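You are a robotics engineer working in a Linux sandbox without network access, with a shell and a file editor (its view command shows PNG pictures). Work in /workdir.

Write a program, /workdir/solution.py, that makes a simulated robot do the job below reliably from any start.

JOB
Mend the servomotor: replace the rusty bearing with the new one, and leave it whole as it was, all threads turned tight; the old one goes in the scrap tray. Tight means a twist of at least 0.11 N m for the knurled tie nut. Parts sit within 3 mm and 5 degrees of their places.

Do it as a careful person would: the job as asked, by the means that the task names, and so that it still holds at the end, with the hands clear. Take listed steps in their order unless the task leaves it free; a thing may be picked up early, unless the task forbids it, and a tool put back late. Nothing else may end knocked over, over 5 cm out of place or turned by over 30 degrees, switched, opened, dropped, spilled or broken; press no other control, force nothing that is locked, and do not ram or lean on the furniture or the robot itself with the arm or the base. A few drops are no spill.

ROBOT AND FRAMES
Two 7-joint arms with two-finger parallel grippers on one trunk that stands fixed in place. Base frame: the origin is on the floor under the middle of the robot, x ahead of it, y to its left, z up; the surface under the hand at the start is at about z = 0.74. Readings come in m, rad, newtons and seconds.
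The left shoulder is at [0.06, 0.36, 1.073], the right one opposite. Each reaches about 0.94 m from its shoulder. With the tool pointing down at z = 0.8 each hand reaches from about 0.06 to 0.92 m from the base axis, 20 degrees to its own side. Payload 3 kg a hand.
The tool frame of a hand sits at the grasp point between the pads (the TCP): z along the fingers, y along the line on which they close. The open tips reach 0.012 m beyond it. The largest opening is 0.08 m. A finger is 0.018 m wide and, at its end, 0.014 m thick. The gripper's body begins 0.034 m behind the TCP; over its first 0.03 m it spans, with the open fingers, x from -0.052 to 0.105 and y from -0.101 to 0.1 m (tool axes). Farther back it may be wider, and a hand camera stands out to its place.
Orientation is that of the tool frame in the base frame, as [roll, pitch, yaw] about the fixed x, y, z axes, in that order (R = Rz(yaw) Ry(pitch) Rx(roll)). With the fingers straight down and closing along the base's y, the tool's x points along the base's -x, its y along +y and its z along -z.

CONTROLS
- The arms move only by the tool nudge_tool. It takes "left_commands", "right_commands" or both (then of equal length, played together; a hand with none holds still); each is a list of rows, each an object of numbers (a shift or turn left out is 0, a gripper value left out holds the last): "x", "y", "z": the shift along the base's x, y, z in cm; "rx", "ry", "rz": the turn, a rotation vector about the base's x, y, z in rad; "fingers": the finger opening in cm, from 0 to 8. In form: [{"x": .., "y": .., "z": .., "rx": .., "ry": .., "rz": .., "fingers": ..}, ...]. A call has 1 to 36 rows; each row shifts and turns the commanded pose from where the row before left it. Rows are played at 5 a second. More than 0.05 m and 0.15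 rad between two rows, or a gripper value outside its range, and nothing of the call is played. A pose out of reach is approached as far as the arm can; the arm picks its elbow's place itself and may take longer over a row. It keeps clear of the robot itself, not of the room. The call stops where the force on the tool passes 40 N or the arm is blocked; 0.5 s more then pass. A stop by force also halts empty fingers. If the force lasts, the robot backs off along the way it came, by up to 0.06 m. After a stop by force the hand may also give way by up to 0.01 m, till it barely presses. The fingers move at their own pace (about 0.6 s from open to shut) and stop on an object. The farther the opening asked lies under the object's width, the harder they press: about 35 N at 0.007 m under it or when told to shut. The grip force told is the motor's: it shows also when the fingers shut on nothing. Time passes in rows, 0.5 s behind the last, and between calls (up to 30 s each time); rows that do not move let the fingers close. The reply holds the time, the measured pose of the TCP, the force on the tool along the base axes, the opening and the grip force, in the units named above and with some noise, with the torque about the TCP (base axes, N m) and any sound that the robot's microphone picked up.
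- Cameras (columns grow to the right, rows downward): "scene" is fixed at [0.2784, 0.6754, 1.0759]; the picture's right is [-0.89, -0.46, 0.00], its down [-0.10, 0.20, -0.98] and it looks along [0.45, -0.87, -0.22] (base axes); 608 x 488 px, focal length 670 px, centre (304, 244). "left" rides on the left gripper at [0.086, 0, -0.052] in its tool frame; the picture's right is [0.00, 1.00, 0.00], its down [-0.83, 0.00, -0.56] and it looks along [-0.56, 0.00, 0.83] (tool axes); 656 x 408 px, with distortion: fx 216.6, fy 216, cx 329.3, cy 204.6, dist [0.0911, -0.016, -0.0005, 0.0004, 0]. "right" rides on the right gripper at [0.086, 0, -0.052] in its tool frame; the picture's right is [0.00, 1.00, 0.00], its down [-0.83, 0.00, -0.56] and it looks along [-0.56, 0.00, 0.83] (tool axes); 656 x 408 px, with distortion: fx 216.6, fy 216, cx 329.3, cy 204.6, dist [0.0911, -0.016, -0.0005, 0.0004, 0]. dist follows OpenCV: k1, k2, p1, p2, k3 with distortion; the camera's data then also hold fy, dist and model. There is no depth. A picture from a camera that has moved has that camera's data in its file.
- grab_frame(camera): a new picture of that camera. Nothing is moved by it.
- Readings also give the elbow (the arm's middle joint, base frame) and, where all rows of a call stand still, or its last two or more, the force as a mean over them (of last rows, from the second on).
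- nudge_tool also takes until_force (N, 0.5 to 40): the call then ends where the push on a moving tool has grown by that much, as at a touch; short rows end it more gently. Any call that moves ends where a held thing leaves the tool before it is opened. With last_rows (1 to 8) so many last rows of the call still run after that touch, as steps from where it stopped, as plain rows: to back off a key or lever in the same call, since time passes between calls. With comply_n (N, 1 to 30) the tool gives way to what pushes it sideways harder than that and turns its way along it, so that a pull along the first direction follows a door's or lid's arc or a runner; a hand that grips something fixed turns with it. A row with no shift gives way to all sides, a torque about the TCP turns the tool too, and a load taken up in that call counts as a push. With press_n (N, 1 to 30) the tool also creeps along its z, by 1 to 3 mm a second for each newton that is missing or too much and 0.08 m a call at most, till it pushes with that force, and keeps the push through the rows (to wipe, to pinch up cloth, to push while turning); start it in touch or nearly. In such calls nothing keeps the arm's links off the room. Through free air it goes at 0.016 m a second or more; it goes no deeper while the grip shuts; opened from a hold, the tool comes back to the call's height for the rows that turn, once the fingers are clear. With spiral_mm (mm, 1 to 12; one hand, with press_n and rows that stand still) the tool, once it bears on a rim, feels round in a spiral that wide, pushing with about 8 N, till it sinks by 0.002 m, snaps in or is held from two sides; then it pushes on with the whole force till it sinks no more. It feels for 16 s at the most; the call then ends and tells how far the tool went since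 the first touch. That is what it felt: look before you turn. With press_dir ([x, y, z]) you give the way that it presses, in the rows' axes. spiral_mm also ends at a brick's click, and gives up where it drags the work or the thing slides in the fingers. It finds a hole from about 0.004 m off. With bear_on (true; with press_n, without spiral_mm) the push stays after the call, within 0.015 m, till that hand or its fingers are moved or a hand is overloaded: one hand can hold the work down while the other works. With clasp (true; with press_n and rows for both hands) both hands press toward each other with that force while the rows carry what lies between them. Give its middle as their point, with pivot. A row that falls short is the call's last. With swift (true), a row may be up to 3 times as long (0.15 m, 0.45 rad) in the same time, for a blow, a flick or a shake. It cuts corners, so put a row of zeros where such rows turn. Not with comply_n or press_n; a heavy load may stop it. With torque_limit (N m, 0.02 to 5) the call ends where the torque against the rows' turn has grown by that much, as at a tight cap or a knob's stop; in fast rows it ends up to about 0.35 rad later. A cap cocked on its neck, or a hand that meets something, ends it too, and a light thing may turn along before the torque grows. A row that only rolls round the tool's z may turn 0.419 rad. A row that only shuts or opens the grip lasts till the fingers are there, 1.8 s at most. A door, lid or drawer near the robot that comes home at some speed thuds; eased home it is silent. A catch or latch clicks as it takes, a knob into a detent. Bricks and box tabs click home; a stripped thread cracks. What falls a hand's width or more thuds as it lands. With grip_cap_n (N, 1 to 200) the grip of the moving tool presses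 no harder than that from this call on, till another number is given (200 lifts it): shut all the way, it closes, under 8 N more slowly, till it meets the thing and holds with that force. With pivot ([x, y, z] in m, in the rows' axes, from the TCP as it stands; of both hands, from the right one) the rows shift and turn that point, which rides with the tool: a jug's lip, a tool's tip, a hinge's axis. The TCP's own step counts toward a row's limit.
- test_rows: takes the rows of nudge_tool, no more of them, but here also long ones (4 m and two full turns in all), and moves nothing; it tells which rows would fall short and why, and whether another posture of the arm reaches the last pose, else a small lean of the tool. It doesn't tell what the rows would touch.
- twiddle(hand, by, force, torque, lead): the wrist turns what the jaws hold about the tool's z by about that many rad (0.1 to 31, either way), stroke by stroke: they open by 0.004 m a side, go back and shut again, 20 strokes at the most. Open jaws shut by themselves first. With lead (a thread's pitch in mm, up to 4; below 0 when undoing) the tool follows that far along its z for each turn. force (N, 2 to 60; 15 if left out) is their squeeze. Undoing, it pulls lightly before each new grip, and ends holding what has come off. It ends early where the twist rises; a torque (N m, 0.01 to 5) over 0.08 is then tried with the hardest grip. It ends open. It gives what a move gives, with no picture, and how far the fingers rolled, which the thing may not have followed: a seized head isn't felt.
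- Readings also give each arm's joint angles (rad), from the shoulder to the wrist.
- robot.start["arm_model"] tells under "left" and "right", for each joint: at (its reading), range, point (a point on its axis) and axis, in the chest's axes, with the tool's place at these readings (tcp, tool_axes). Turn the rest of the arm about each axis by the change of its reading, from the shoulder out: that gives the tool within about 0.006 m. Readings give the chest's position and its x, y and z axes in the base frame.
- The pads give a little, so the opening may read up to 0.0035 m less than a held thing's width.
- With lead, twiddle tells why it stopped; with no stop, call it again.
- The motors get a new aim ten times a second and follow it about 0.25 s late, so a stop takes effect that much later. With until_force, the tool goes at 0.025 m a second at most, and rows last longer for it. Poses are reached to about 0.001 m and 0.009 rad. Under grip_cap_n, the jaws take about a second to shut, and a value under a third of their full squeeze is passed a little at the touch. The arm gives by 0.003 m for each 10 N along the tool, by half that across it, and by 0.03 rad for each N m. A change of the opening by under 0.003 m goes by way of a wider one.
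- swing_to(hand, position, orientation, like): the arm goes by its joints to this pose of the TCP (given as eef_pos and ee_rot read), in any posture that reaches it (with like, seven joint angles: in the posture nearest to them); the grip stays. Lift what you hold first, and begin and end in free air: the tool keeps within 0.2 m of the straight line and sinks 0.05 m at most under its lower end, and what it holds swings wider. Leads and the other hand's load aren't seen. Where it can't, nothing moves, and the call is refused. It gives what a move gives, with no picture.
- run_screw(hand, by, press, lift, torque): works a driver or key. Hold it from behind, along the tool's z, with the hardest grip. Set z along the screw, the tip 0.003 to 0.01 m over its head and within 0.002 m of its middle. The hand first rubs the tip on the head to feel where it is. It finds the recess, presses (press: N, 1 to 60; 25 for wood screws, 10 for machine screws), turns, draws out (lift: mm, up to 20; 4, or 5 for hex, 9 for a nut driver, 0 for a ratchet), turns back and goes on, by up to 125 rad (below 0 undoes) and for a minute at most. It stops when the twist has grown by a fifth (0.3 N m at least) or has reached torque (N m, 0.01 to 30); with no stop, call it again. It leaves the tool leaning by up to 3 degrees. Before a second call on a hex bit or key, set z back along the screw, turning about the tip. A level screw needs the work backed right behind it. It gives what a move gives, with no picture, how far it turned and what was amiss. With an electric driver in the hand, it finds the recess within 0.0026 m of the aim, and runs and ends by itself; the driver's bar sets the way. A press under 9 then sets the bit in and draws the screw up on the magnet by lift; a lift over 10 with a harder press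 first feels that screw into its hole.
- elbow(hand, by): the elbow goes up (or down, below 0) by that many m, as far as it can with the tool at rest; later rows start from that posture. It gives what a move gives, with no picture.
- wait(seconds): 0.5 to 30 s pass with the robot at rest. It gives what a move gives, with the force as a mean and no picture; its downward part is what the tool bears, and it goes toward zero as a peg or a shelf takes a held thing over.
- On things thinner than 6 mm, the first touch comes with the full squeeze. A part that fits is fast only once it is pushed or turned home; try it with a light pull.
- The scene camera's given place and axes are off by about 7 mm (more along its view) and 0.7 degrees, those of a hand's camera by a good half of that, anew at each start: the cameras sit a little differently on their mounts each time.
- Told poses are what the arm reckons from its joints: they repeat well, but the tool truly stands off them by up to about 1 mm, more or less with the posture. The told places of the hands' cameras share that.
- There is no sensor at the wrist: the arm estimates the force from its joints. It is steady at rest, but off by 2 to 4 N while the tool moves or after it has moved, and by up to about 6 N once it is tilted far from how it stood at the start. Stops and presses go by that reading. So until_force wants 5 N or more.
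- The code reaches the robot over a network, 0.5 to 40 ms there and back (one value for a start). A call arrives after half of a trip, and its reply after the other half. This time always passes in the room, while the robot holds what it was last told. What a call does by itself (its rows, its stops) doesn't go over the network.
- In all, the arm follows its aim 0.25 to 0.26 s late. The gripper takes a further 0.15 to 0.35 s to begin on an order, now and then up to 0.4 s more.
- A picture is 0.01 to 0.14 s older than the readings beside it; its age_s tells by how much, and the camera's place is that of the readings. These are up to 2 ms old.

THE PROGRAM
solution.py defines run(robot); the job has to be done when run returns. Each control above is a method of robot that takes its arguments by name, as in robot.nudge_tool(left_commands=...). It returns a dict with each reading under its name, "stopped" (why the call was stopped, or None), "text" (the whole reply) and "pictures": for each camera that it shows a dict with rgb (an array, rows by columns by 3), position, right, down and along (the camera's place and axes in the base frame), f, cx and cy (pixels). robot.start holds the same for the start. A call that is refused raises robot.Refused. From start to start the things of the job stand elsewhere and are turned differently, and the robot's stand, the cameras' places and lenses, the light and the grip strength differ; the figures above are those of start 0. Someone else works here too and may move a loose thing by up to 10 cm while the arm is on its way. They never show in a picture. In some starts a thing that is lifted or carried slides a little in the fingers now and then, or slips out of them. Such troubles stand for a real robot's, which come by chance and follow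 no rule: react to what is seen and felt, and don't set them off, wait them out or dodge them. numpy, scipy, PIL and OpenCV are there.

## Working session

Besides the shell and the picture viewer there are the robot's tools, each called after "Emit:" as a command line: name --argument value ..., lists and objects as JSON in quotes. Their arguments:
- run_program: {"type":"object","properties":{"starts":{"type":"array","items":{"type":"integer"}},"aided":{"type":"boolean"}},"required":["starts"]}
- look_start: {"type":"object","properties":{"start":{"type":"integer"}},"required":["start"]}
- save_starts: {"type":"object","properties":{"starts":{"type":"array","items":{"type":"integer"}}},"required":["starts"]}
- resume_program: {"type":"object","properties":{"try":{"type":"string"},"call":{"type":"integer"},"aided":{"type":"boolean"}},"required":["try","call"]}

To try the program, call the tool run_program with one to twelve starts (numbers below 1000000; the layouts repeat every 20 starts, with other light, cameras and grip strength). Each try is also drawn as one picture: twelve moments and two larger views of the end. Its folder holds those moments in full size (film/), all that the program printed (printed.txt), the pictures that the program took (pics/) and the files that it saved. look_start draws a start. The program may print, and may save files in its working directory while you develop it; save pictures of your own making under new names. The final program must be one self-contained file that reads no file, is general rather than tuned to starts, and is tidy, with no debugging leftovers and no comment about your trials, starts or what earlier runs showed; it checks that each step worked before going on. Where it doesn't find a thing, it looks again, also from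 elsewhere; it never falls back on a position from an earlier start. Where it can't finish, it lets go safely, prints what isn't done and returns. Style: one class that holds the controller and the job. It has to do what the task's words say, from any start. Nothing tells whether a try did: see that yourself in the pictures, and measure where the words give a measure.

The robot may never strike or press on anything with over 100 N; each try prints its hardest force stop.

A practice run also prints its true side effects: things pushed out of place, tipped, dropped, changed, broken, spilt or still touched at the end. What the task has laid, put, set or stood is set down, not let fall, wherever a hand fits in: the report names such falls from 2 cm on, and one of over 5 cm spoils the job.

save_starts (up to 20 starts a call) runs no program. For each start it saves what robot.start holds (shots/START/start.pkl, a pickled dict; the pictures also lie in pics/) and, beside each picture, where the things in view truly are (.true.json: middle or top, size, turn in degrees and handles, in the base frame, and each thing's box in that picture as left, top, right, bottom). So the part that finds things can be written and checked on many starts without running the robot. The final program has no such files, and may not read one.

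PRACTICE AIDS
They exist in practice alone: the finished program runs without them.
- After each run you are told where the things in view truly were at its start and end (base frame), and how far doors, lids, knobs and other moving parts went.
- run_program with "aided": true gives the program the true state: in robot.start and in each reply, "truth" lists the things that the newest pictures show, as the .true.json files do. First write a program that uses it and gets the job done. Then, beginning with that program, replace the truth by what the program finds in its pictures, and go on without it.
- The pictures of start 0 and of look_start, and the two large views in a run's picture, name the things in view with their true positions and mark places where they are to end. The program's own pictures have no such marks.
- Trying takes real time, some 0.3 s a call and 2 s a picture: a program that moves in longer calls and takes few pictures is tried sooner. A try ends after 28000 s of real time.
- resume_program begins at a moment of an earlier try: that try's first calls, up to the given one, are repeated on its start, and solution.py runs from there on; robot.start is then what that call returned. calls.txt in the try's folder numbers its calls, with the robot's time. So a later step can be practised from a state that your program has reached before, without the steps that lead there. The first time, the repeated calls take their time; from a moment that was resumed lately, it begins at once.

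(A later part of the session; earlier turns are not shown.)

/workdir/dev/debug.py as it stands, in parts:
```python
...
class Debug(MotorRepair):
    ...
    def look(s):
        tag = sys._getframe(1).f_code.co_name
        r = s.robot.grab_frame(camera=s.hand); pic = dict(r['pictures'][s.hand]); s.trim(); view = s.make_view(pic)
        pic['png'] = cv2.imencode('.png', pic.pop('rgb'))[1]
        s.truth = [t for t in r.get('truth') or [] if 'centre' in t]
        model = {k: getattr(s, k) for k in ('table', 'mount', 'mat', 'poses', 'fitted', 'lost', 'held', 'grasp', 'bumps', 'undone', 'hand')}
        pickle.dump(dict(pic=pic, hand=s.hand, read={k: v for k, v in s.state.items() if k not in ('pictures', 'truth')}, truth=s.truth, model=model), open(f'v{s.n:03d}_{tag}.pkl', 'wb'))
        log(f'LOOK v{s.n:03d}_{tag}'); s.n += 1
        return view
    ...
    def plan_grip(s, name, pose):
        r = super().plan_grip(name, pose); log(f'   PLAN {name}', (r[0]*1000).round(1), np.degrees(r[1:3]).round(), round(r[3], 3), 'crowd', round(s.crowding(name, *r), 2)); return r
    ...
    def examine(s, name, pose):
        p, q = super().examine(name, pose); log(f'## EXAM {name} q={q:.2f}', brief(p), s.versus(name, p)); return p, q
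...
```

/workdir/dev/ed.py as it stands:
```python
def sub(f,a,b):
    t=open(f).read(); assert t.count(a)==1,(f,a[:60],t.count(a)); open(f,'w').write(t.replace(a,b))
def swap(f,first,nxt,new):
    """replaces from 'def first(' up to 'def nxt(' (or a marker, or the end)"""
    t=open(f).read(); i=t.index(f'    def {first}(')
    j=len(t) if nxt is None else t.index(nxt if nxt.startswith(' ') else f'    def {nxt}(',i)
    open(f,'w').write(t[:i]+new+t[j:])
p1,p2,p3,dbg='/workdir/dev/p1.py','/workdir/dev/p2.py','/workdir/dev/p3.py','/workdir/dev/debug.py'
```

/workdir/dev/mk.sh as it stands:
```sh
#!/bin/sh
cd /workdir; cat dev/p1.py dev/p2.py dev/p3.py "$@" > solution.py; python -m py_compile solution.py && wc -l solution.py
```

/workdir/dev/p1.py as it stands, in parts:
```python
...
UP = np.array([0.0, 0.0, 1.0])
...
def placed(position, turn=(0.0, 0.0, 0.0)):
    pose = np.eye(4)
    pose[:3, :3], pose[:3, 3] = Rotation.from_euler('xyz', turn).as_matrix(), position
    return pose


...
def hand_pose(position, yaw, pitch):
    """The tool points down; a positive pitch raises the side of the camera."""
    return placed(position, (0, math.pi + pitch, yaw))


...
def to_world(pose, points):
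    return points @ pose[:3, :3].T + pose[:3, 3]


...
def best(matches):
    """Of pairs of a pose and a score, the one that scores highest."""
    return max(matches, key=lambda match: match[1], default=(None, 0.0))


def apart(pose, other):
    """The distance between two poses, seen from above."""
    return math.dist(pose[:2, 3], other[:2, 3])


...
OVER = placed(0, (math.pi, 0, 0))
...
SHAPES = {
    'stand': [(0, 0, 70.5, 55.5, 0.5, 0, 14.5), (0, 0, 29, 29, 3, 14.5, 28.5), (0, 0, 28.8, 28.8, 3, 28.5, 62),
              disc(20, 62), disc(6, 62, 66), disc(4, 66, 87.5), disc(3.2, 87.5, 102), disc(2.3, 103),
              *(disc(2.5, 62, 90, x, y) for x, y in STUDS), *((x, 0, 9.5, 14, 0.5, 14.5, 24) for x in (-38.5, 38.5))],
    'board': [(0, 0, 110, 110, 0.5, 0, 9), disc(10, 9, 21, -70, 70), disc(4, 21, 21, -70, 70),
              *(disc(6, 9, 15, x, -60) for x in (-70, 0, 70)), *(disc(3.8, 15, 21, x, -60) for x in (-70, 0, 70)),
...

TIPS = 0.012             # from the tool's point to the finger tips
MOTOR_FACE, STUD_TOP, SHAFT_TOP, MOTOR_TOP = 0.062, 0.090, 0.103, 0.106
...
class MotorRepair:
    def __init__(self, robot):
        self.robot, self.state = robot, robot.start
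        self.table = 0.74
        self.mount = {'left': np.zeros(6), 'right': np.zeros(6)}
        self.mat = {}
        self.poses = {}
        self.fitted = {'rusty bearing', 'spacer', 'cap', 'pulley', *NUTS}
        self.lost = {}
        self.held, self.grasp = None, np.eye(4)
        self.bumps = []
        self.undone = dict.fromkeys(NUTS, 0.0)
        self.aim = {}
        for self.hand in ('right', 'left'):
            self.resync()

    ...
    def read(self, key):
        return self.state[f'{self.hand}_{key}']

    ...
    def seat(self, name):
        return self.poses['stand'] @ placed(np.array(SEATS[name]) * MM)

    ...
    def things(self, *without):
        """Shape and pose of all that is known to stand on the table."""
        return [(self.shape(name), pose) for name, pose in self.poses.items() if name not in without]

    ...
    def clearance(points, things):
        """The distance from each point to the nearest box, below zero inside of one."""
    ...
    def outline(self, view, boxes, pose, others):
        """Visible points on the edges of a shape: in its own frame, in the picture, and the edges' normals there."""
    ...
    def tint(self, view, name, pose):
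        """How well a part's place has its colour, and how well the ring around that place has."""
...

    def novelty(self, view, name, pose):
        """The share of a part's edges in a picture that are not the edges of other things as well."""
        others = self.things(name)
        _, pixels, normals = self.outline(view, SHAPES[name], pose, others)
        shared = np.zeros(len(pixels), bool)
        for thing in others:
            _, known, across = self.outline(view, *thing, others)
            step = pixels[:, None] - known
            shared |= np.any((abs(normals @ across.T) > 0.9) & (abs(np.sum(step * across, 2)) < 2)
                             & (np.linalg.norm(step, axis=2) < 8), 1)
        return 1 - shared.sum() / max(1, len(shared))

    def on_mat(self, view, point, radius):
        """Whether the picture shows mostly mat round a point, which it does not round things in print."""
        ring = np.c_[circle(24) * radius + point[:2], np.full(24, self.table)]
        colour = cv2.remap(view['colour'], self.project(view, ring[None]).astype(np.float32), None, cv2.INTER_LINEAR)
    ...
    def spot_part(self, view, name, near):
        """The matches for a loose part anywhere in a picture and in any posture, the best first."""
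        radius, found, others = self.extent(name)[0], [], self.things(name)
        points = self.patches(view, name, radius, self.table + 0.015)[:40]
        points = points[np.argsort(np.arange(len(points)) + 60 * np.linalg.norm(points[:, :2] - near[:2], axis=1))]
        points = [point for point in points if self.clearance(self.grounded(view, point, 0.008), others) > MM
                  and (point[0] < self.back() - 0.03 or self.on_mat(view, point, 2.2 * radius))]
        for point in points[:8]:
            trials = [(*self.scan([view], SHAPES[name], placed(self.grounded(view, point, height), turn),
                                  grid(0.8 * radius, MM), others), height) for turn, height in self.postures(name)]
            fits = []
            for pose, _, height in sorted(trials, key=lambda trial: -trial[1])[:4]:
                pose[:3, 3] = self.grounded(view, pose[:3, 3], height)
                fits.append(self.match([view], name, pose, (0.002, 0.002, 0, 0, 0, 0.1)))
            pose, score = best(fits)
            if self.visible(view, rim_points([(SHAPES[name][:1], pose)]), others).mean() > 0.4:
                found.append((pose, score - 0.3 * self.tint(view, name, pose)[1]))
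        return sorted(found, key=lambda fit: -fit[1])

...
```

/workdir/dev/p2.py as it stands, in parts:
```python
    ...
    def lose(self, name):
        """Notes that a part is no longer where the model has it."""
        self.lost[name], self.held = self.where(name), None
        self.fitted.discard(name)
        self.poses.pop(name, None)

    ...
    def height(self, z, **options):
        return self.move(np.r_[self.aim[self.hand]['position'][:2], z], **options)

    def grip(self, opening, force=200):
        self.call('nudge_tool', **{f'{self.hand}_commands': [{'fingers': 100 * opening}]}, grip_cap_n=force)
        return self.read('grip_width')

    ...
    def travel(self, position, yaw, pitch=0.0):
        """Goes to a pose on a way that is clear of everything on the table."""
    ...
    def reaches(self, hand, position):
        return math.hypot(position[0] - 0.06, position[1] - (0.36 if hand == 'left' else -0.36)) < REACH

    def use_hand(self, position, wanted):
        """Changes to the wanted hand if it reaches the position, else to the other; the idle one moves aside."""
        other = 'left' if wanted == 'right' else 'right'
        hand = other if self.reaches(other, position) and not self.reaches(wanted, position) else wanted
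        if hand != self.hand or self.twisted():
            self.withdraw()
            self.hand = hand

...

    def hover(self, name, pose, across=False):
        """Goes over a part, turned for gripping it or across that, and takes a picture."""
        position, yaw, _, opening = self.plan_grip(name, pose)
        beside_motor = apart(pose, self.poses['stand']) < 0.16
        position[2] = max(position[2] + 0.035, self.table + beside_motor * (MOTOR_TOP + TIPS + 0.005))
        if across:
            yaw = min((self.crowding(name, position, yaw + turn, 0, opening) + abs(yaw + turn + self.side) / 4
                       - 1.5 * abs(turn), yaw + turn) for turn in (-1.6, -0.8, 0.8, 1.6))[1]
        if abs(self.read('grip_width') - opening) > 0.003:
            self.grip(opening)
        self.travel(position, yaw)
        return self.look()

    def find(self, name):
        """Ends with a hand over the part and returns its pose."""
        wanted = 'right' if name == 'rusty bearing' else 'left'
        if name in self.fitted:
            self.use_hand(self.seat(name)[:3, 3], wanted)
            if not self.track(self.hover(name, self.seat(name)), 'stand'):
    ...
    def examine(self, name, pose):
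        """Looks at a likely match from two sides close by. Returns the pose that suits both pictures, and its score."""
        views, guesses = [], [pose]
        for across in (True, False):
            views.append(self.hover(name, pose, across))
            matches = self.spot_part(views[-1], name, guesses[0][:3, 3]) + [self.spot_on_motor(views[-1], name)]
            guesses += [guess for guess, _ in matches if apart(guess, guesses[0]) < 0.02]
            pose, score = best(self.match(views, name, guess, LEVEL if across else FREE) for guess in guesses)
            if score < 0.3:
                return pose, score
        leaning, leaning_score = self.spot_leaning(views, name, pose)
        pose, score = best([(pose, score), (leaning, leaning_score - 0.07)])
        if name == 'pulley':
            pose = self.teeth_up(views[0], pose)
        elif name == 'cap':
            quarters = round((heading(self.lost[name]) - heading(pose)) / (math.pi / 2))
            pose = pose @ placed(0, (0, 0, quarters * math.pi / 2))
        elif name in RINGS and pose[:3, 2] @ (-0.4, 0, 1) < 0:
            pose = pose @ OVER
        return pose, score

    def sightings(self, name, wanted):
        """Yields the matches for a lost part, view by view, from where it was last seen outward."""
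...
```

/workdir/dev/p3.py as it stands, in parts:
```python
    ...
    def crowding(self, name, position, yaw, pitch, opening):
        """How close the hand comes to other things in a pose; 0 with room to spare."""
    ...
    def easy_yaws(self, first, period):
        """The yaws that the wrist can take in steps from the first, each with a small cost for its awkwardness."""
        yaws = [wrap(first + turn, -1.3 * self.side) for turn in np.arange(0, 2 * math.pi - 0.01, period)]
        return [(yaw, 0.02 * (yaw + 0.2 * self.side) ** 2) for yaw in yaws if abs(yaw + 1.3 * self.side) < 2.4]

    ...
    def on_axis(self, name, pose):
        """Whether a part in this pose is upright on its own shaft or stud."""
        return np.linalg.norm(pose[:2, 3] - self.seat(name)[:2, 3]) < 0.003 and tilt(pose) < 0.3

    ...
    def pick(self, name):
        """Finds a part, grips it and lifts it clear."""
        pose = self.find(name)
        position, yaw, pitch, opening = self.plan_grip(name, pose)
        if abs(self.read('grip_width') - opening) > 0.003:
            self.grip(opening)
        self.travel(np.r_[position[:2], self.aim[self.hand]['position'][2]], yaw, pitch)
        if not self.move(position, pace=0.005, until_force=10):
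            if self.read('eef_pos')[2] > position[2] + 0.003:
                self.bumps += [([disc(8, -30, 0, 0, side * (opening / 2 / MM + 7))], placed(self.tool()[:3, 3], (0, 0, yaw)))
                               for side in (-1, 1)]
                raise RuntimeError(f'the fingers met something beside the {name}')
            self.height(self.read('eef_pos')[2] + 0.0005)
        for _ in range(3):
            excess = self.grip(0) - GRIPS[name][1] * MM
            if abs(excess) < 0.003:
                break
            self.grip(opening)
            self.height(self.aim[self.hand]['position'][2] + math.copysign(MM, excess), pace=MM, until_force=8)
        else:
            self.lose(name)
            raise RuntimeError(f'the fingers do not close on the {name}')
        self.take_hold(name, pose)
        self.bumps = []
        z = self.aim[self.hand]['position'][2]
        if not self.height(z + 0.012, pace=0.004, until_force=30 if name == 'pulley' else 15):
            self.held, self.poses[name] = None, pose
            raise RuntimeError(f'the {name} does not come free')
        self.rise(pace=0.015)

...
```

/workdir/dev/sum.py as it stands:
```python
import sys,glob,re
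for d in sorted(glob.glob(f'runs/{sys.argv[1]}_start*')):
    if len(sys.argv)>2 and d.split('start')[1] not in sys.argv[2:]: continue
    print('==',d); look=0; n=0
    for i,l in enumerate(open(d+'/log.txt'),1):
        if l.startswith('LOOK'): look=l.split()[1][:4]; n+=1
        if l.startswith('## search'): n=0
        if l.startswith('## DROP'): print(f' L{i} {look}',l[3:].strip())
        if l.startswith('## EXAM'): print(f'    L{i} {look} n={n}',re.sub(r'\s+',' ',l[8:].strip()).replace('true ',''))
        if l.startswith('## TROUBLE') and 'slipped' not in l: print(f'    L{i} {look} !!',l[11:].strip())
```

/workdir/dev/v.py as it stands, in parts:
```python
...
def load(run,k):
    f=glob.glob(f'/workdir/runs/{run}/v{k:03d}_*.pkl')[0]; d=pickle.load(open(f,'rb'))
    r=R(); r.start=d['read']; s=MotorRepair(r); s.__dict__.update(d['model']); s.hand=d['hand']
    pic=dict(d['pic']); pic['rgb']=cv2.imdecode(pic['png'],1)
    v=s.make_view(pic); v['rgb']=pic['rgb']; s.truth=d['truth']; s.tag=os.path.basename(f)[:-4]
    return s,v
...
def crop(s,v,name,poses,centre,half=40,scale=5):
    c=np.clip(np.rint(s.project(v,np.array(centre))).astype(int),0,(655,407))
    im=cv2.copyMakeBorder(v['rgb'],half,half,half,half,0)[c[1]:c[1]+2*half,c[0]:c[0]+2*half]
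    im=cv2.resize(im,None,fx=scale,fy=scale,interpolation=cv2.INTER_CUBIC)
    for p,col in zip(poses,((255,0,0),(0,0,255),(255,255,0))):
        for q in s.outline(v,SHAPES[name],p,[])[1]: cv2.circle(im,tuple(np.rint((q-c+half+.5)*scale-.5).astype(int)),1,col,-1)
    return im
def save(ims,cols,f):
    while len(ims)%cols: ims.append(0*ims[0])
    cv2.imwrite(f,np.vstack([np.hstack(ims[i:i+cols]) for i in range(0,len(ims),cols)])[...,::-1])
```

```bash
cd /workdir; cat > dev/t1.py <<'E'
exec(open('dev/v.py').read())
ims=[]
for run,ks in (('022_start17',(37,38,49,50)),('022_start7',(29,30,33,34))):
    for k in ks:
        s,v=load(run,k); print(run,k,s.fitted,list(s.poses),[ (t['name'],t['centre']) for t in s.truth if 'spacer' in t['name']])
        ims.append(crop(s,v,'spacer',[s.seat('spacer')],s.seat('spacer')[:3,3],half=45,scale=4))
save(ims,4,'/tmp/a.png')
E
python dev/t1.py; python dev/sum.py 022 17 | cut -c1-150
```

```text
022_start17 37 {'new bearing'} ['stand', 'board', 'tray', 'pulley', 'first nut', 'second nut', 'cap', 'rusty bearing'] [('preload spacer', [0.527, 0.207, 0.748])]
022_start17 38 {'new bearing'} ['stand', 'board', 'tray', 'pulley', 'first nut', 'second nut', 'cap', 'rusty bearing'] [('preload spacer', [0.527, 0.207, 0.748])]
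022_start17 49 {'new bearing'} ['stand', 'board', 'tray', 'pulley', 'first nut', 'second nut', 'cap', 'rusty bearing'] [('preload spacer', [0.537, 0.103, 0.816])]
022_start17 50 {'new bearing'} ['stand', 'board', 'tray', 'pulley', 'first nut', 'second nut', 'cap', 'rusty bearing'] [('preload spacer', [0.537, 0.103, 0.816])]
022_start7 29 {'rusty bearing'} ['stand', 'board', 'tray', 'new bearing', 'pulley', 'first nut', 'second nut', 'cap'] [('preload spacer', [0.574, -0.028, 0.816])]
022_start7 30 {'rusty bearing'} ['stand', 'board', 'tray', 'new bearing', 'pulley', 'first nut', 'second nut', 'cap'] [('preload spacer', [0.574, -0.028, 0.816])]
022_start7 33 {'rusty bearing'} ['stand', 'board', 'tray', 'new bearing', 'pulley', 'first nut', 'second nut', 'cap'] [('preload spacer', [0.574, -0.028, 0.816])]
022_start7 34 {'rusty bearing'} ['stand', 'board', 'tray', 'new bearing', 'pulley', 'first nut', 'second nut', 'cap'] [('preload spacer', [0.574, -0.028, 0.816])]
== runs/022_start17
 L225 v022 DROP cap 2
    L258 v025 n=3 cap q=0.79 [597. 171. 759.7] h=93 t=18 err=[-0. 0. -1.3] yaw=-85.0 tilt=18
 L357 v035 DROP spacer 4
    L395 v038 n=3 spacer q=0.56 [534.6 104.8 813.7] h=-1 t=14 err=[ 7.6 -102.2 65.7] yaw=-169.0 tilt=90
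    L417 v040 n=5 spacer q=0.75 [527.4 206.6 747.6] h=12 t=90 err=[ 0.4 -0.4 -0.4] yaw=-169.0 tilt=90
    L457 v043 n=2 spacer q=0.77 [419.4 -44.4 748.1] h=-268 t=90 err=[ 0.4 -0.4 0.1] yaw=-90.0 tilt=90
    L498 v046 n=2 spacer q=0.79 [415.9 -49. 743.2] h=0 t=1 err=[-0.1 0. 0.2] yaw=170.0 tilt=0
 L509 v046 DROP spacer 0
    L556 v050 n=4 spacer q=0.61 [537.4 102.7 815.5] h=0 t=40 err=[ 0.4 -0.3 -0.5] yaw=167.0 tilt=0
    L596 v053 n=2 spacer q=0.80 [421.3 -50.2 742.8] h=0 t=1 err=[ 0.3 -0.2 -0.2] yaw=-140.0 tilt=0
 L743 v062 DROP second nut 2
    L776 v065 n=3 second nut q=0.80 [621.8 317.1 758.6] h=0 t=1 err=[-0.2 0.1 0.6] yaw=-142.0 tilt=0
```

View /tmp/a.png

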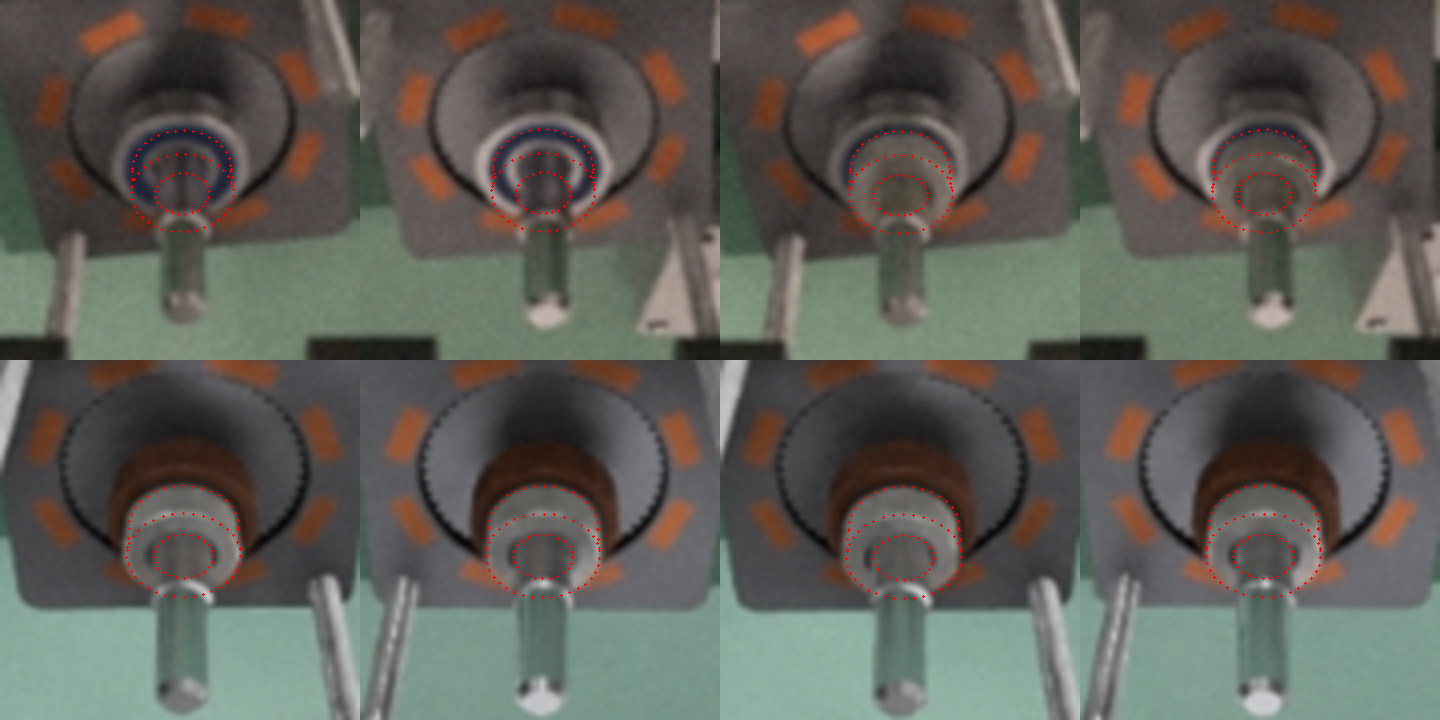

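```bash
cd /workdir; cat > /tmp/e.py <<'E'
exec(open('/workdir/dev/ed.py').read())
swap(p1,'novelty','on_mat','''    def novelty(self, view, name, pose):
        """From 1 where a part's edges in a picture are its own, to 0 where they are all those of other things."""
        others = self.things(name)
        _, pixels, normals = self.outline(view, SHAPES[name], pose, others)
        if self.on_axis(name, pose) or not len(pixels):
            return 1.0
        shared = np.zeros(len(pixels), bool)
        for thing in others:
            _, known, across = self.outline(view, *thing, others)
            step = pixels[:, None] - known
            shared |= np.any((abs(normals @ across.T) > 0.9) & (abs(np.sum(step * across, 2)) < 2)
                             & (np.linalg.norm(step, axis=2) < 8), 1)
        return min(1.0, (1 - shared.mean()) / 0.65)

''')
sub(p1,"""found.append((pose, score - 0.3 * self.tint(view, name, pose)[1]))""",
"""found.append((pose, score * self.novelty(view, name, pose) - 0.3 * self.tint(view, name, pose)[1]))""")
sub(p1,"""        self.bumps = []
""","""        self.bumps, self.doubts = [], []
""")
sub(p1,"""TIPS = 0.012 ""","""CAMERA = np.array([0.086, 0, -0.052])  # in the frame of the tool
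TIPS = 0.012 """)
swap(p2,'hover','find','''    def hover(self, name, pose, across=False):
        """Takes a picture from over a part: turned for gripping it, or across that, as far as the sight is free."""
        position, yaw, _, opening = self.plan_grip(name, pose)
        beside_motor = apart(pose, self.poses['stand']) < 0.16
        position[2] = max(position[2] + 0.035, self.table + beside_motor * (MOTOR_TOP + TIPS + 0.005))
        drawbacks = {}
        for choice, cost in self.easy_yaws(yaw, math.pi / 4):
            sight = np.linspace(to_world(hand_pose(position, choice, 0), CAMERA), pose[:3, 3] + 0.004 * UP, 50)
            hidden = self.clearance(sight, self.things(name)).min() < 0 and not self.on_axis(name, pose)
            drawbacks[choice] = cost + 5 * hidden + self.crowding(name, position, choice, 0, opening)
        for turn in (0, math.pi / 2) if across else (0,):
            yaw = min((cost + 1.5 * abs(abs(choice - yaw) - turn), choice) for choice, cost in drawbacks.items())[1]
        if abs(self.read('grip_width') - opening) > 0.003:
            self.grip(opening)
        self.travel(position, yaw)
        return self.look()

''')
sub(p2,"""        pose, score = best([(pose, score), (leaning, leaning_score - 0.07)])
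        if name == 'pulley':""","""        pose, score = best([(pose, score), (leaning, leaning_score - 0.07)])
        if name != 'cap' and apart(pose, self.seat(name)) < 0.002:
            pose = placed(pose[:3, 3])
        if name == 'pulley':""")
sub(p2,"""            pose = pose @ OVER
        return pose, score
""","""            pose = pose @ OVER
        score *= min(self.novelty(view, name, pose) for view in views)
        return pose, score - 0.08 * sum(apart(pose, doubt) < 0.01 for doubt in self.doubts)
""")
swap(p2,'search',None,'''    def examinations(self, name, wanted):
        """Adds up what speaks for each place, and yields a close look at those where the part is likely to be."""
        clues = []
        for matches in self.sightings(name, wanted):
            clues += [(guess, score - 0.3) for guess, score in matches if score > 0.3]
            for guess, _ in matches:
                weight = sum(share for place, share in clues if apart(place, guess) < 0.015)
                if weight > 0.25 and any(self.reaches(hand, guess[:3, 3]) for hand in self.mount):
                    self.use_hand(guess[:3, 3], wanted)
                    yield self.examine(name, guess)
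                    clues.append((guess, -weight - 0.3))

    def search(self, name, wanted):
        """Looks for a lost part until it is clearly seen, or else takes the best fair match."""
        matches = []
        for match in self.examinations(name, wanted):
            matches.append(match)
            if match[1] > 0.6:
                break
        pose, score = best(matches)
        if score < 0.5:
            raise RuntimeError(f'the {name} is nowhere to be seen')
        self.use_hand(pose[:3, 3], wanted)
        self.poses[name] = pose
        del self.lost[name]
        return pose
''')
sub(p3,"""                raise RuntimeError(f'the fingers met something beside the {name}')
            self.height(self.read""","""                self.doubts.append(pose)
                raise RuntimeError(f'the fingers met something beside the {name}')
            self.height(self.read""")
sub(p3,"""            self.lose(name)
            raise RuntimeError(f'the fingers do not close""","""            self.lose(name)
            self.doubts.append(pose)
            raise RuntimeError(f'the fingers do not close""")
sub(p3,"        self.bumps = []\n","        self.bumps, self.doubts = [], []\n")
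sub(dbg,"'bumps', 'undone'","'bumps', 'doubts', 'undone'")
E
python /tmp/e.py; dev/mk.sh dev/debug.py dev/drops.py
```

```text
1388 solution.py
```

Emit:
run_program --starts '[1,4,6,9,14]' --aided true

```text
start 1: the program ran to its end; ended at 1327 s after 874 calls; force stops 0; side effects: none; picture: runs/023_start1/film.png
truly, at the start (base frame, m): motor service stand middle [0.57, -0.133, 0.785], turned -135.0 degrees; new bearing middle [0.53, 0.121, 0.758], turned -97.0 degrees; motor front cap middle [0.57, -0.133, 0.813], turned -135.0 degrees; knurled tie nut middle [0.603, -0.134, 0.831], turned -135.0 degrees; knurled tie nut middle [0.537, -0.133, 0.831], turned -135.0 degrees; belt pulley middle [0.57, -0.133, 0.837], turned -135.0 degrees; scrap tray top [0.63, -0.347, 0.744], turned -88.0 degrees; motor parts board middle [0.598, 0.183, 0.75], turned -97.0 degrees; scrap tray middle [0.63, -0.347, 0.752], turned -88.0 degrees; blue shop towel middle [0.568, 0.432, 0.756], its own corners [[0.589, 0.42, 0.741], [0.626, 0.485, 0.756], [0.621, 0.475, 0.763], [0.495, 0.346, 0.741]], 27% lying open
truly, at the end (base frame, m): motor service stand middle [0.57, -0.134, 0.785], turned -135.0 degrees; motor rotor middle [0.57, -0.134, 0.801], turned -135.0 degrees; motor front cap middle [0.57, -0.134, 0.813], turned 45.0 degrees; knurled tie nut middle [0.631, 0.214, 0.758], turned 168.0 degrees; knurled tie nut middle [0.42, -0.002, 0.748], turned 90.0 degrees; belt pulley middle [0.564, 0.152, 0.758], turned -133.0 degrees; rusty bearing middle [0.627, -0.346, 0.747], turned -135.0 degrees; scrap tray top [0.63, -0.346, 0.744], turned -88.0 degrees; blue shop towel middle [0.568, 0.432, 0.756], its own corners [[0.589,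 0.42, 0.741], [0.626, 0.485, 0.756], [0.621, 0.475, 0.763], [0.495, 0.346, 0.741]], 27% lying open; scrap tray middle [0.63, -0.346, 0.752], turned -88.0 degrees; motor parts board middle [0.598, 0.183, 0.75], turned -97.0 degrees
the first nut does not stay upright at 796 s
the first nut does not stay upright at 970 s
the first nut does not stay upright at 1144 s
the first nut does not stay upright at 1321 s
Not done: screw on the first nut; screw on the second nut; put on the pulley
t 1326.9 looks 131 drops 5

start 4: the program ran to its end; ended at 1292 s after 892 calls; force stops 0; side effects: none; picture: runs/023_start4/film.png
truly, at the start (base frame, m): motor service stand middle [0.608, -0.118, 0.785], turned -133.0 degrees; new bearing middle [0.646, 0.073, 0.758], turned -86.0 degrees; motor front cap middle [0.608, -0.118, 0.813], turned -133.0 degrees; knurled tie nut middle [0.642, -0.117, 0.831], turned -133.0 degrees; knurled tie nut middle [0.575, -0.119, 0.831], turned -133.0 degrees; belt pulley middle [0.608, -0.118, 0.837], turned -133.0 degrees; scrap tray top [0.685, -0.308, 0.744], turned -75.0 degrees; scrap tray middle [0.685, -0.308, 0.752], turned -75.0 degrees; motor parts board middle [0.701, 0.147, 0.75], turned -86.0 degrees; blue shop towel middle [0.669, 0.432, 0.756], its own corners [[0.689, 0.419, 0.741], [0.726, 0.484, 0.756], [0.721, 0.475, 0.763], [0.595, 0.346, 0.741]], 27% lying open
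truly, at the end (base frame, m): motor service stand middle [0.608, -0.117, 0.785], turned -133.0 degrees; motor rotor middle [0.608, -0.117, 0.801], turned -133.0 degrees; motor front cap middle [0.609, -0.118, 0.813], turned -133.0 degrees; knurled tie nut middle [0.729, 0.184, 0.758], turned 161.0 degrees; knurled tie nut middle [0.421, 0.007, 0.748], turned 90.0 degrees; belt pulley middle [0.674, 0.11, 0.758], turned -120.0 degrees; rusty bearing middle [0.686, -0.308, 0.747], turned 151.0 degrees; scrap tray top [0.685, -0.308, 0.744], turned -75.0 degrees; blue shop towel middle [0.669, 0.432, 0.756], its own corners [[0.689, 0.419, 0.741], [0.726, 0.484, 0.756], [0.721, 0.475, 0.763], [0.595, 0.346, 0.741]], 27% lying open; scrap tray middle [0.685, -0.308, 0.752], turned -75.0 degrees; motor parts board middle [0.701, 0.147, 0.75], turned -86.0 degrees
the first nut does not stay upright at 774 s
the first nut does not stay upright at 946 s
the first nut does not stay upright at 1117 s
the first nut does not stay upright at 1287 s
Not done: screw on the first nut; screw on the second nut; put on the pulley
t 1292.3 looks 134 drops 6

start 6: the program ran to its end; ended at 981 s after 609 calls; force stops 0; side effects: none; picture: runs/023_start6/film.png
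truly, at the start (base frame, m): motor service stand middle [0.607, 0.103, 0.785], turned -49.0 degrees; new bearing middle [0.611, 0.306, 0.758], turned -71.0 degrees; motor front cap middle [0.607, 0.103, 0.813], turned -49.0 degrees; knurled tie nut middle [0.61, 0.136, 0.831], turned -49.0 degrees; knurled tie nut middle [0.605, 0.07, 0.831], turned -49.0 degrees; belt pulley middle [0.607, 0.103, 0.837], turned -49.0 degrees; scrap tray top [0.651, -0.15, 0.744], turned -87.0 degrees; scrap tray middle [0.651, -0.15, 0.752], turned -87.0 degrees; motor parts board middle [0.646, 0.391, 0.75], turned -71.0 degrees
truly, at the end (base frame, m): motor service stand middle [0.607, 0.102, 0.785], turned -49.0 degrees; motor rotor middle [0.607, 0.102, 0.801], turned -49.0 degrees; motor front cap middle [0.607, 0.102, 0.813], turned 131.0 degrees; knurled tie nut middle [0.609, 0.135, 0.831], turned 166.0 degrees; knurled tie nut middle [0.604, 0.069, 0.831], turned 162.0 degrees; belt pulley middle [0.607, 0.102, 0.837], turned -15.0 degrees; rusty bearing middle [0.65, -0.149, 0.747], turned -67.0 degrees; scrap tray top [0.651, -0.148, 0.744], turned -87.0 degrees; motor parts board middle [0.646, 0.391, 0.75], turned -71.0 degrees; scrap tray middle [0.651, -0.148, 0.752], turned -87.0 degrees
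The servomotor is mended.
t 981.2 looks 69 drops 6

start 9: the program ran to its end; ended at 708 s after 435 calls; force stops 0; side effects: none; picture: runs/023_start9/film.png
truly, at the start (base frame, m): motor service stand middle [0.56, -0.025, 0.785], turned -86.0 degrees; new bearing middle [0.525, 0.247, 0.758], turned -111.0 degrees; motor front cap middle [0.56, -0.025, 0.813], turned -86.0 degrees; knurled tie nut middle [0.582, 0.0, 0.831], turned -86.0 degrees; knurled tie nut middle [0.538, -0.05, 0.831], turned -86.0 degrees; belt pulley middle [0.56, -0.025, 0.837], turned -86.0 degrees; scrap tray top [0.595, -0.229, 0.744], turned -117.0 degrees; scrap tray middle [0.595, -0.229, 0.752], turned -117.0 degrees; motor parts board middle [0.606, 0.292, 0.75], turned -111.0 degrees; servomotor leaflet middle [0.892, -0.003, 0.873], turned -92.0 degrees
truly, at the end (base frame, m): motor service stand middle [0.56, -0.025, 0.785], turned -86.0 degrees; motor rotor middle [0.56, -0.025, 0.801], turned -86.0 degrees; new bearing middle [0.56, -0.025, 0.809], turned -98.0 degrees; preload spacer middle [0.56, -0.025, 0.816], turned -108.0 degrees; motor front cap middle [0.48, -0.2, 0.751], turned -180.0 degrees; knurled tie nut middle [0.648, 0.313, 0.758], turned -151.0 degrees; knurled tie nut middle [0.545, 0.062, 0.748], turned -84.0 degrees; belt pulley middle [0.791, 0.172, 0.75], turned -2.0 degrees; rusty bearing middle [0.594, -0.228, 0.747], turned -85.0 degrees; scrap tray top [0.595, -0.227, 0.744], turned -117.0 degrees; blue shop towel middle [0.569, 0.532, 0.756], its own corners [[0.589, 0.519, 0.741], [0.626, 0.584, 0.756], [0.621, 0.575, 0.763], [0.495, 0.446, 0.741]], 27% lying open; motor parts board middle [0.606,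 0.292, 0.75], turned -111.0 degrees; scrap tray middle [0.595, -0.227, 0.752], turned -117.0 degrees
something is in the way of the cap at 646 s
something is in the way of the cap at 653 s
something is in the way of the cap at 659 s
something is in the way of the cap at 666 s
something is in the way of the cap at 673 s
Not done: put on the cap; screw on the first nut; screw on the second nut; put on the pulley
t 707.7 looks 63 drops 6

start 14: the program ran to its end; ended at 1419 s after 945 calls; force stops 0; side effects: none; picture: runs/023_start14/film.png
truly, at the start (base frame, m): motor service stand middle [0.578, 0.083, 0.785], turned -113.0 degrees; new bearing middle [0.62, 0.239, 0.758], turned -79.0 degrees; motor front cap middle [0.578, 0.083, 0.813], turned -113.0 degrees; knurled tie nut middle [0.609, 0.095, 0.831], turned -113.0 degrees; knurled tie nut middle [0.547, 0.07, 0.831], turned -113.0 degrees; belt pulley middle [0.578, 0.083, 0.837], turned -113.0 degrees; scrap tray top [0.665, -0.211, 0.744], turned -69.0 degrees; scrap tray middle [0.665, -0.211, 0.752], turned -69.0 degrees; motor parts board middle [0.666, 0.319, 0.75], turned -79.0 degrees
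truly, at the end (base frame, m): motor service stand middle [0.577, 0.083, 0.785], turned -113.0 degrees; motor front cap middle [0.577, 0.083, 0.813], turned -113.0 degrees; knurled tie nut middle [0.468, -0.039, 0.748], turned -107.0 degrees; belt pulley middle [0.644, 0.28, 0.758], turned -92.0 degrees; rusty bearing middle [0.664, -0.208, 0.747], turned -48.0 degrees; scrap tray top [0.665, -0.211, 0.744], turned -69.0 degrees; motor parts board middle [0.666, 0.319, 0.75], turned -79.0 degrees; blue shop towel middle [0.619, 0.582, 0.756], its own corners [[0.639, 0.569, 0.741], [0.676, 0.634, 0.756], [0.671, 0.625, 0.763], [0.545, 0.496, 0.741]], 27% lying open; scrap tray middle [0.665, -0.211, 0.752], turned -69.0 degrees
the second nut does not stay upright at 949 s
the second nut does not stay upright at 1142 s
the second nut does not stay upright at 1328 s
Not done: screw on the second nut; put on the pulley
t 1419.2 looks 127 drops 6
```

```bash
cd /workdir; python dev/sum.py 023 1 9 | cut -c1-150 | head -60; grep -n "PLAN first nut" runs/023_start1/log.txt | sed -n '10,40p' | cut -c1-110 | awk 'NR%3==0'
```

```text
== runs/023_start1
 L132 v016 DROP first nut 3
    L165 v019 n=3 first nut q=0.83 [548.6 -18.5 749.5] h=-0 t=1 err=[-0.4 0.5 0.5] yaw=-151.0 tilt=0
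 L275 v026 DROP spacer 0
    L310 v029 n=3 spacer q=0.85 [549.4 -83. 758.9] h=-0 t=2 err=[ 0.4 -0. -0.1] yaw=-133.0 tilt=0
 L323 v030 DROP spacer 3
    L360 v033 n=3 spacer q=0.86 [549.6 -84.9 758.5] h=-0 t=1 err=[ 0.6 0.1 -0.5] yaw=-132.0 tilt=0
    L404 v037 n=2 spacer q=0.80 [419. -0.4 742.9] h=0 t=0 err=[ 0. -0.4 -0.1] yaw=-82.0 tilt=0
 L502 v047 DROP cap 3
    L534 v050 n=3 cap q=0.89 [614.5 19.6 750.1] h=66 t=1 err=[-0.5 0.6 -0.9] yaw=-113.0 tilt=0
 L567 v053 DROP first nut 3
    L601 v056 n=3 first nut q=0.73 [564.1 -30.5 748.3] h=-126 t=90 err=[ 0.1 -0.5 0.3] yaw=-127.0 tilt=90
    L645 v060 n=2 first nut q=0.76 [419.3 -4.3 748.9] h=-264 t=89 err=[ 0.3 -0.3 0.9] yaw=98.0 tilt=90
    L683 v063 n=2 first nut q=0.79 [419.8 -1.2 749.4] h=89 t=89 err=[-0.2 -0.2 1.4] yaw=91.0 tilt=90
    L720 v066 n=2 first nut q=0.73 [419.8 -1.8 749.6] h=88 t=90 err=[-0.2 -0.8 1.6] yaw=90.0 tilt=90
    L757 v069 n=2 first nut q=0.78 [419.8 -2.9 749.1] h=88 t=90 err=[-0.2 0.1 1.1] yaw=-90.0 tilt=90
    L794 v072 n=2 first nut q=0.79 [419.9 1.6 749.1] h=89 t=90 err=[-0.1 -0.4 1.1] yaw=89.0 tilt=90
    L809 v073 !! the first nut does not stay upright
    L834 v075 n=2 first nut q=0.78 [419.5 1. 749.2] h=88 t=89 err=[-0.5 -0. 1.2] yaw=90.0 tilt=90
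    L875 v079 n=2 first nut q=0.80 [419.2 3.9 749.4] h=89 t=89 err=[ 0.2 -0.1 1.4] yaw=90.0 tilt=90
    L912 v082 n=2 first nut q=0.79 [419.8 -1.6 749.5] h=89 t=89 err=[-0.2 -0.6 1.5] yaw=90.0 tilt=90
    L949 v085 n=2 first nut q=0.78 [420.1 3.4 749.2] h=90 t=90 err=[ 0.1 -0.6 1.2] yaw=91.0 tilt=90
    L986 v088 n=2 first nut q=0.78 [420.1 -2.2 749.1] h=89 t=89 err=[ 0.1 -0.2 1.1] yaw=90.0 tilt=90
    L1023 v091 n=2 first nut q=0.77 [419.3 0.9 749. ] h=90 t=89 err=[-0.7 -0.1 1. ] yaw=91.0 tilt=90
    L1038 v092 !! the first nut does not stay upright
    L1063 v094 n=2 first nut q=0.76 [420.3 3.2 749.2] h=88 t=89 err=[-0.7 0.2 1.2] yaw=90.0 tilt=90
    L1104 v098 n=2 first nut q=0.75 [419.3 3.1 749.4] h=89 t=90 err=[-0.7 0.1 1.4] yaw=90.0 tilt=90
    L1141 v101 n=2 first nut q=0.79 [420.3 3.6 749. ] h=90 t=89 err=[ 0.3 -0.4 1. ] yaw=91.0 tilt=90
    L1178 v104 n=2 first nut q=0.78 [419.6 -0.9 748.8] h=89 t=89 err=[-0.4 0.1 0.8] yaw=91.0 tilt=90
    L1215 v107 n=2 first nut q=0.78 [420.9 3.9 749.2] h=90 t=90 err=[-0.1 -0.1 1.2] yaw=91.0 tilt=90
    L1252 v110 n=2 first nut q=0.79 [419.9 0.1 749.2] h=89 t=89 err=[-0.1 0.1 1.2] yaw=91.0 tilt=90
    L1267 v111 !! the first nut does not stay upright
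    L1292 v113 n=2 first nut q=0.78 [420.1 -0.6 748.9] h=89 t=89 err=[0.1 0.4 0.9] yaw=90.0 tilt=90
    L1333 v117 n=2 first nut q=0.77 [419.5 1.2 749.2] h=89 t=89 err=[-0.5 0.2 1.2] yaw=-90.0 tilt=90
    L1370 v120 n=2 first nut q=0.79 [420.7 -1.6 749.2] h=89 t=90 err=[-0.3 -0.6 1.2] yaw=90.0 tilt=90
    L1407 v123 n=2 first nut q=0.78 [420.1 -1.1 749.2] h=89 t=90 err=[ 0.1 -0.1 1.2] yaw=91.0 tilt=90
    L1444 v126 n=2 first nut q=0.77 [419.7 -3.1 749.2] h=89 t=90 err=[-0.3 -0.1 1.2] yaw=90.0 tilt=90
    L1481 v129 n=2 first nut q=0.78 [420.5 -2. 748.8] h=90 t=89 err=[-0.5 0. 0.8] yaw=91.0 tilt=90
    L1496 v130 !! the first nut does not stay upright
== runs/023_start9
 L63 v013 DROP pulley 3
    L95 v016 n=3 pulley q=0.77 [567.4 92.3 749.9] h=-163 t=89 err=[ 0.4 -1.7 -0.1] yaw=-161.0 tilt=90
 L154 v017 DROP first nut 4
    L187 v020 n=3 first nut q=0.69 [548.9 53.8 748.4] h=-88 t=92 err=[-0.1 -1.2 0.4] yaw=-86.0 tilt=90
 L283 v026 DROP cap 0
    L317 v029 n=3 cap q=0.76 [641.8 229.8 758.9] h=68 t=0 err=[-0.2 -1.2 -1.1] yaw=-111.0 tilt=0
 L333 v030 DROP spacer 0
    L367 v033 n=3 spacer q=0.75 [546.8 177.4 743.1] h=0 t=1 err=[-0.2 -0.6 0.1] yaw=-90.0 tilt=0
 L439 v040 DROP spacer 3
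    L460 v042 n=2 spacer q=0.01 [531.9 171.5 742.7] h=0 t=0 err=[ 70.9 -24.5 -0.3] yaw=-90.0 tilt=0
    L490 v045 n=5 spacer q=0.78 [461.5 195.3 743.1] h=0 t=0 err=[ 0.5 -0.7 0.1] yaw=-90.0 tilt=0
 L526 v048 DROP cap 6
    L558 v051 n=3 cap q=0.89 [581.3 127. 751.6] h=-93 t=180 err=[ 0.3 -1. 0.6] yaw=87.0 tilt=180
    L595 v054 n=2 cap q=0.79 [421.1 99.1 751.8] h=-0 t=180 err=[ 0.1 -0.9 0.8] yaw=-179.0 tilt=180
    L607 v055 !! something is in the way of the cap
    L633 v059 !! something is in the way of the cap
    L664 v062 n=2 cap q=0.81 [ 480. -201. 751.8] h=-1 t=180 err=[-0. -1. 0.8] yaw=-180.0 tilt=180
647:   PLAN first nut [414.8  -4.8 753.2] [6. 0.] 0.03 crowd 0.0
685:   PLAN first nut [415.3  -1.1 753.2] [-1.  0.] 0.03 crowd 0.0
722:   PLAN first nut [415.3  -1.6 753.2] [-2.  0.] 0.03 crowd 0.0
759:   PLAN first nut [415.3  -2.8 753.2] [-2.  0.] 0.03 crowd 0.0
796:   PLAN first nut [415.4   1.7 753.2] [-1.  0.] 0.03 crowd 0.0
836:   PLAN first nut [415.    1.1 753.2] [-2.  0.] 0.03 crowd 0.0
864:   PLAN first nut [414.7   3.5 753.2] [-1.  0.] 0.03 crowd 0.0
901:   PLAN first nut [415.2  -0.6 753.2] [-1.  0.] 0.03 crowd 0.0
938:   PLAN first nut [415.5   6.  753.2] [-1.  0.] 0.03 crowd 0.0
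975:   PLAN first nut [415.7  -1.8 753.2] [-0.  0.] 0.03 crowd 0.0
```

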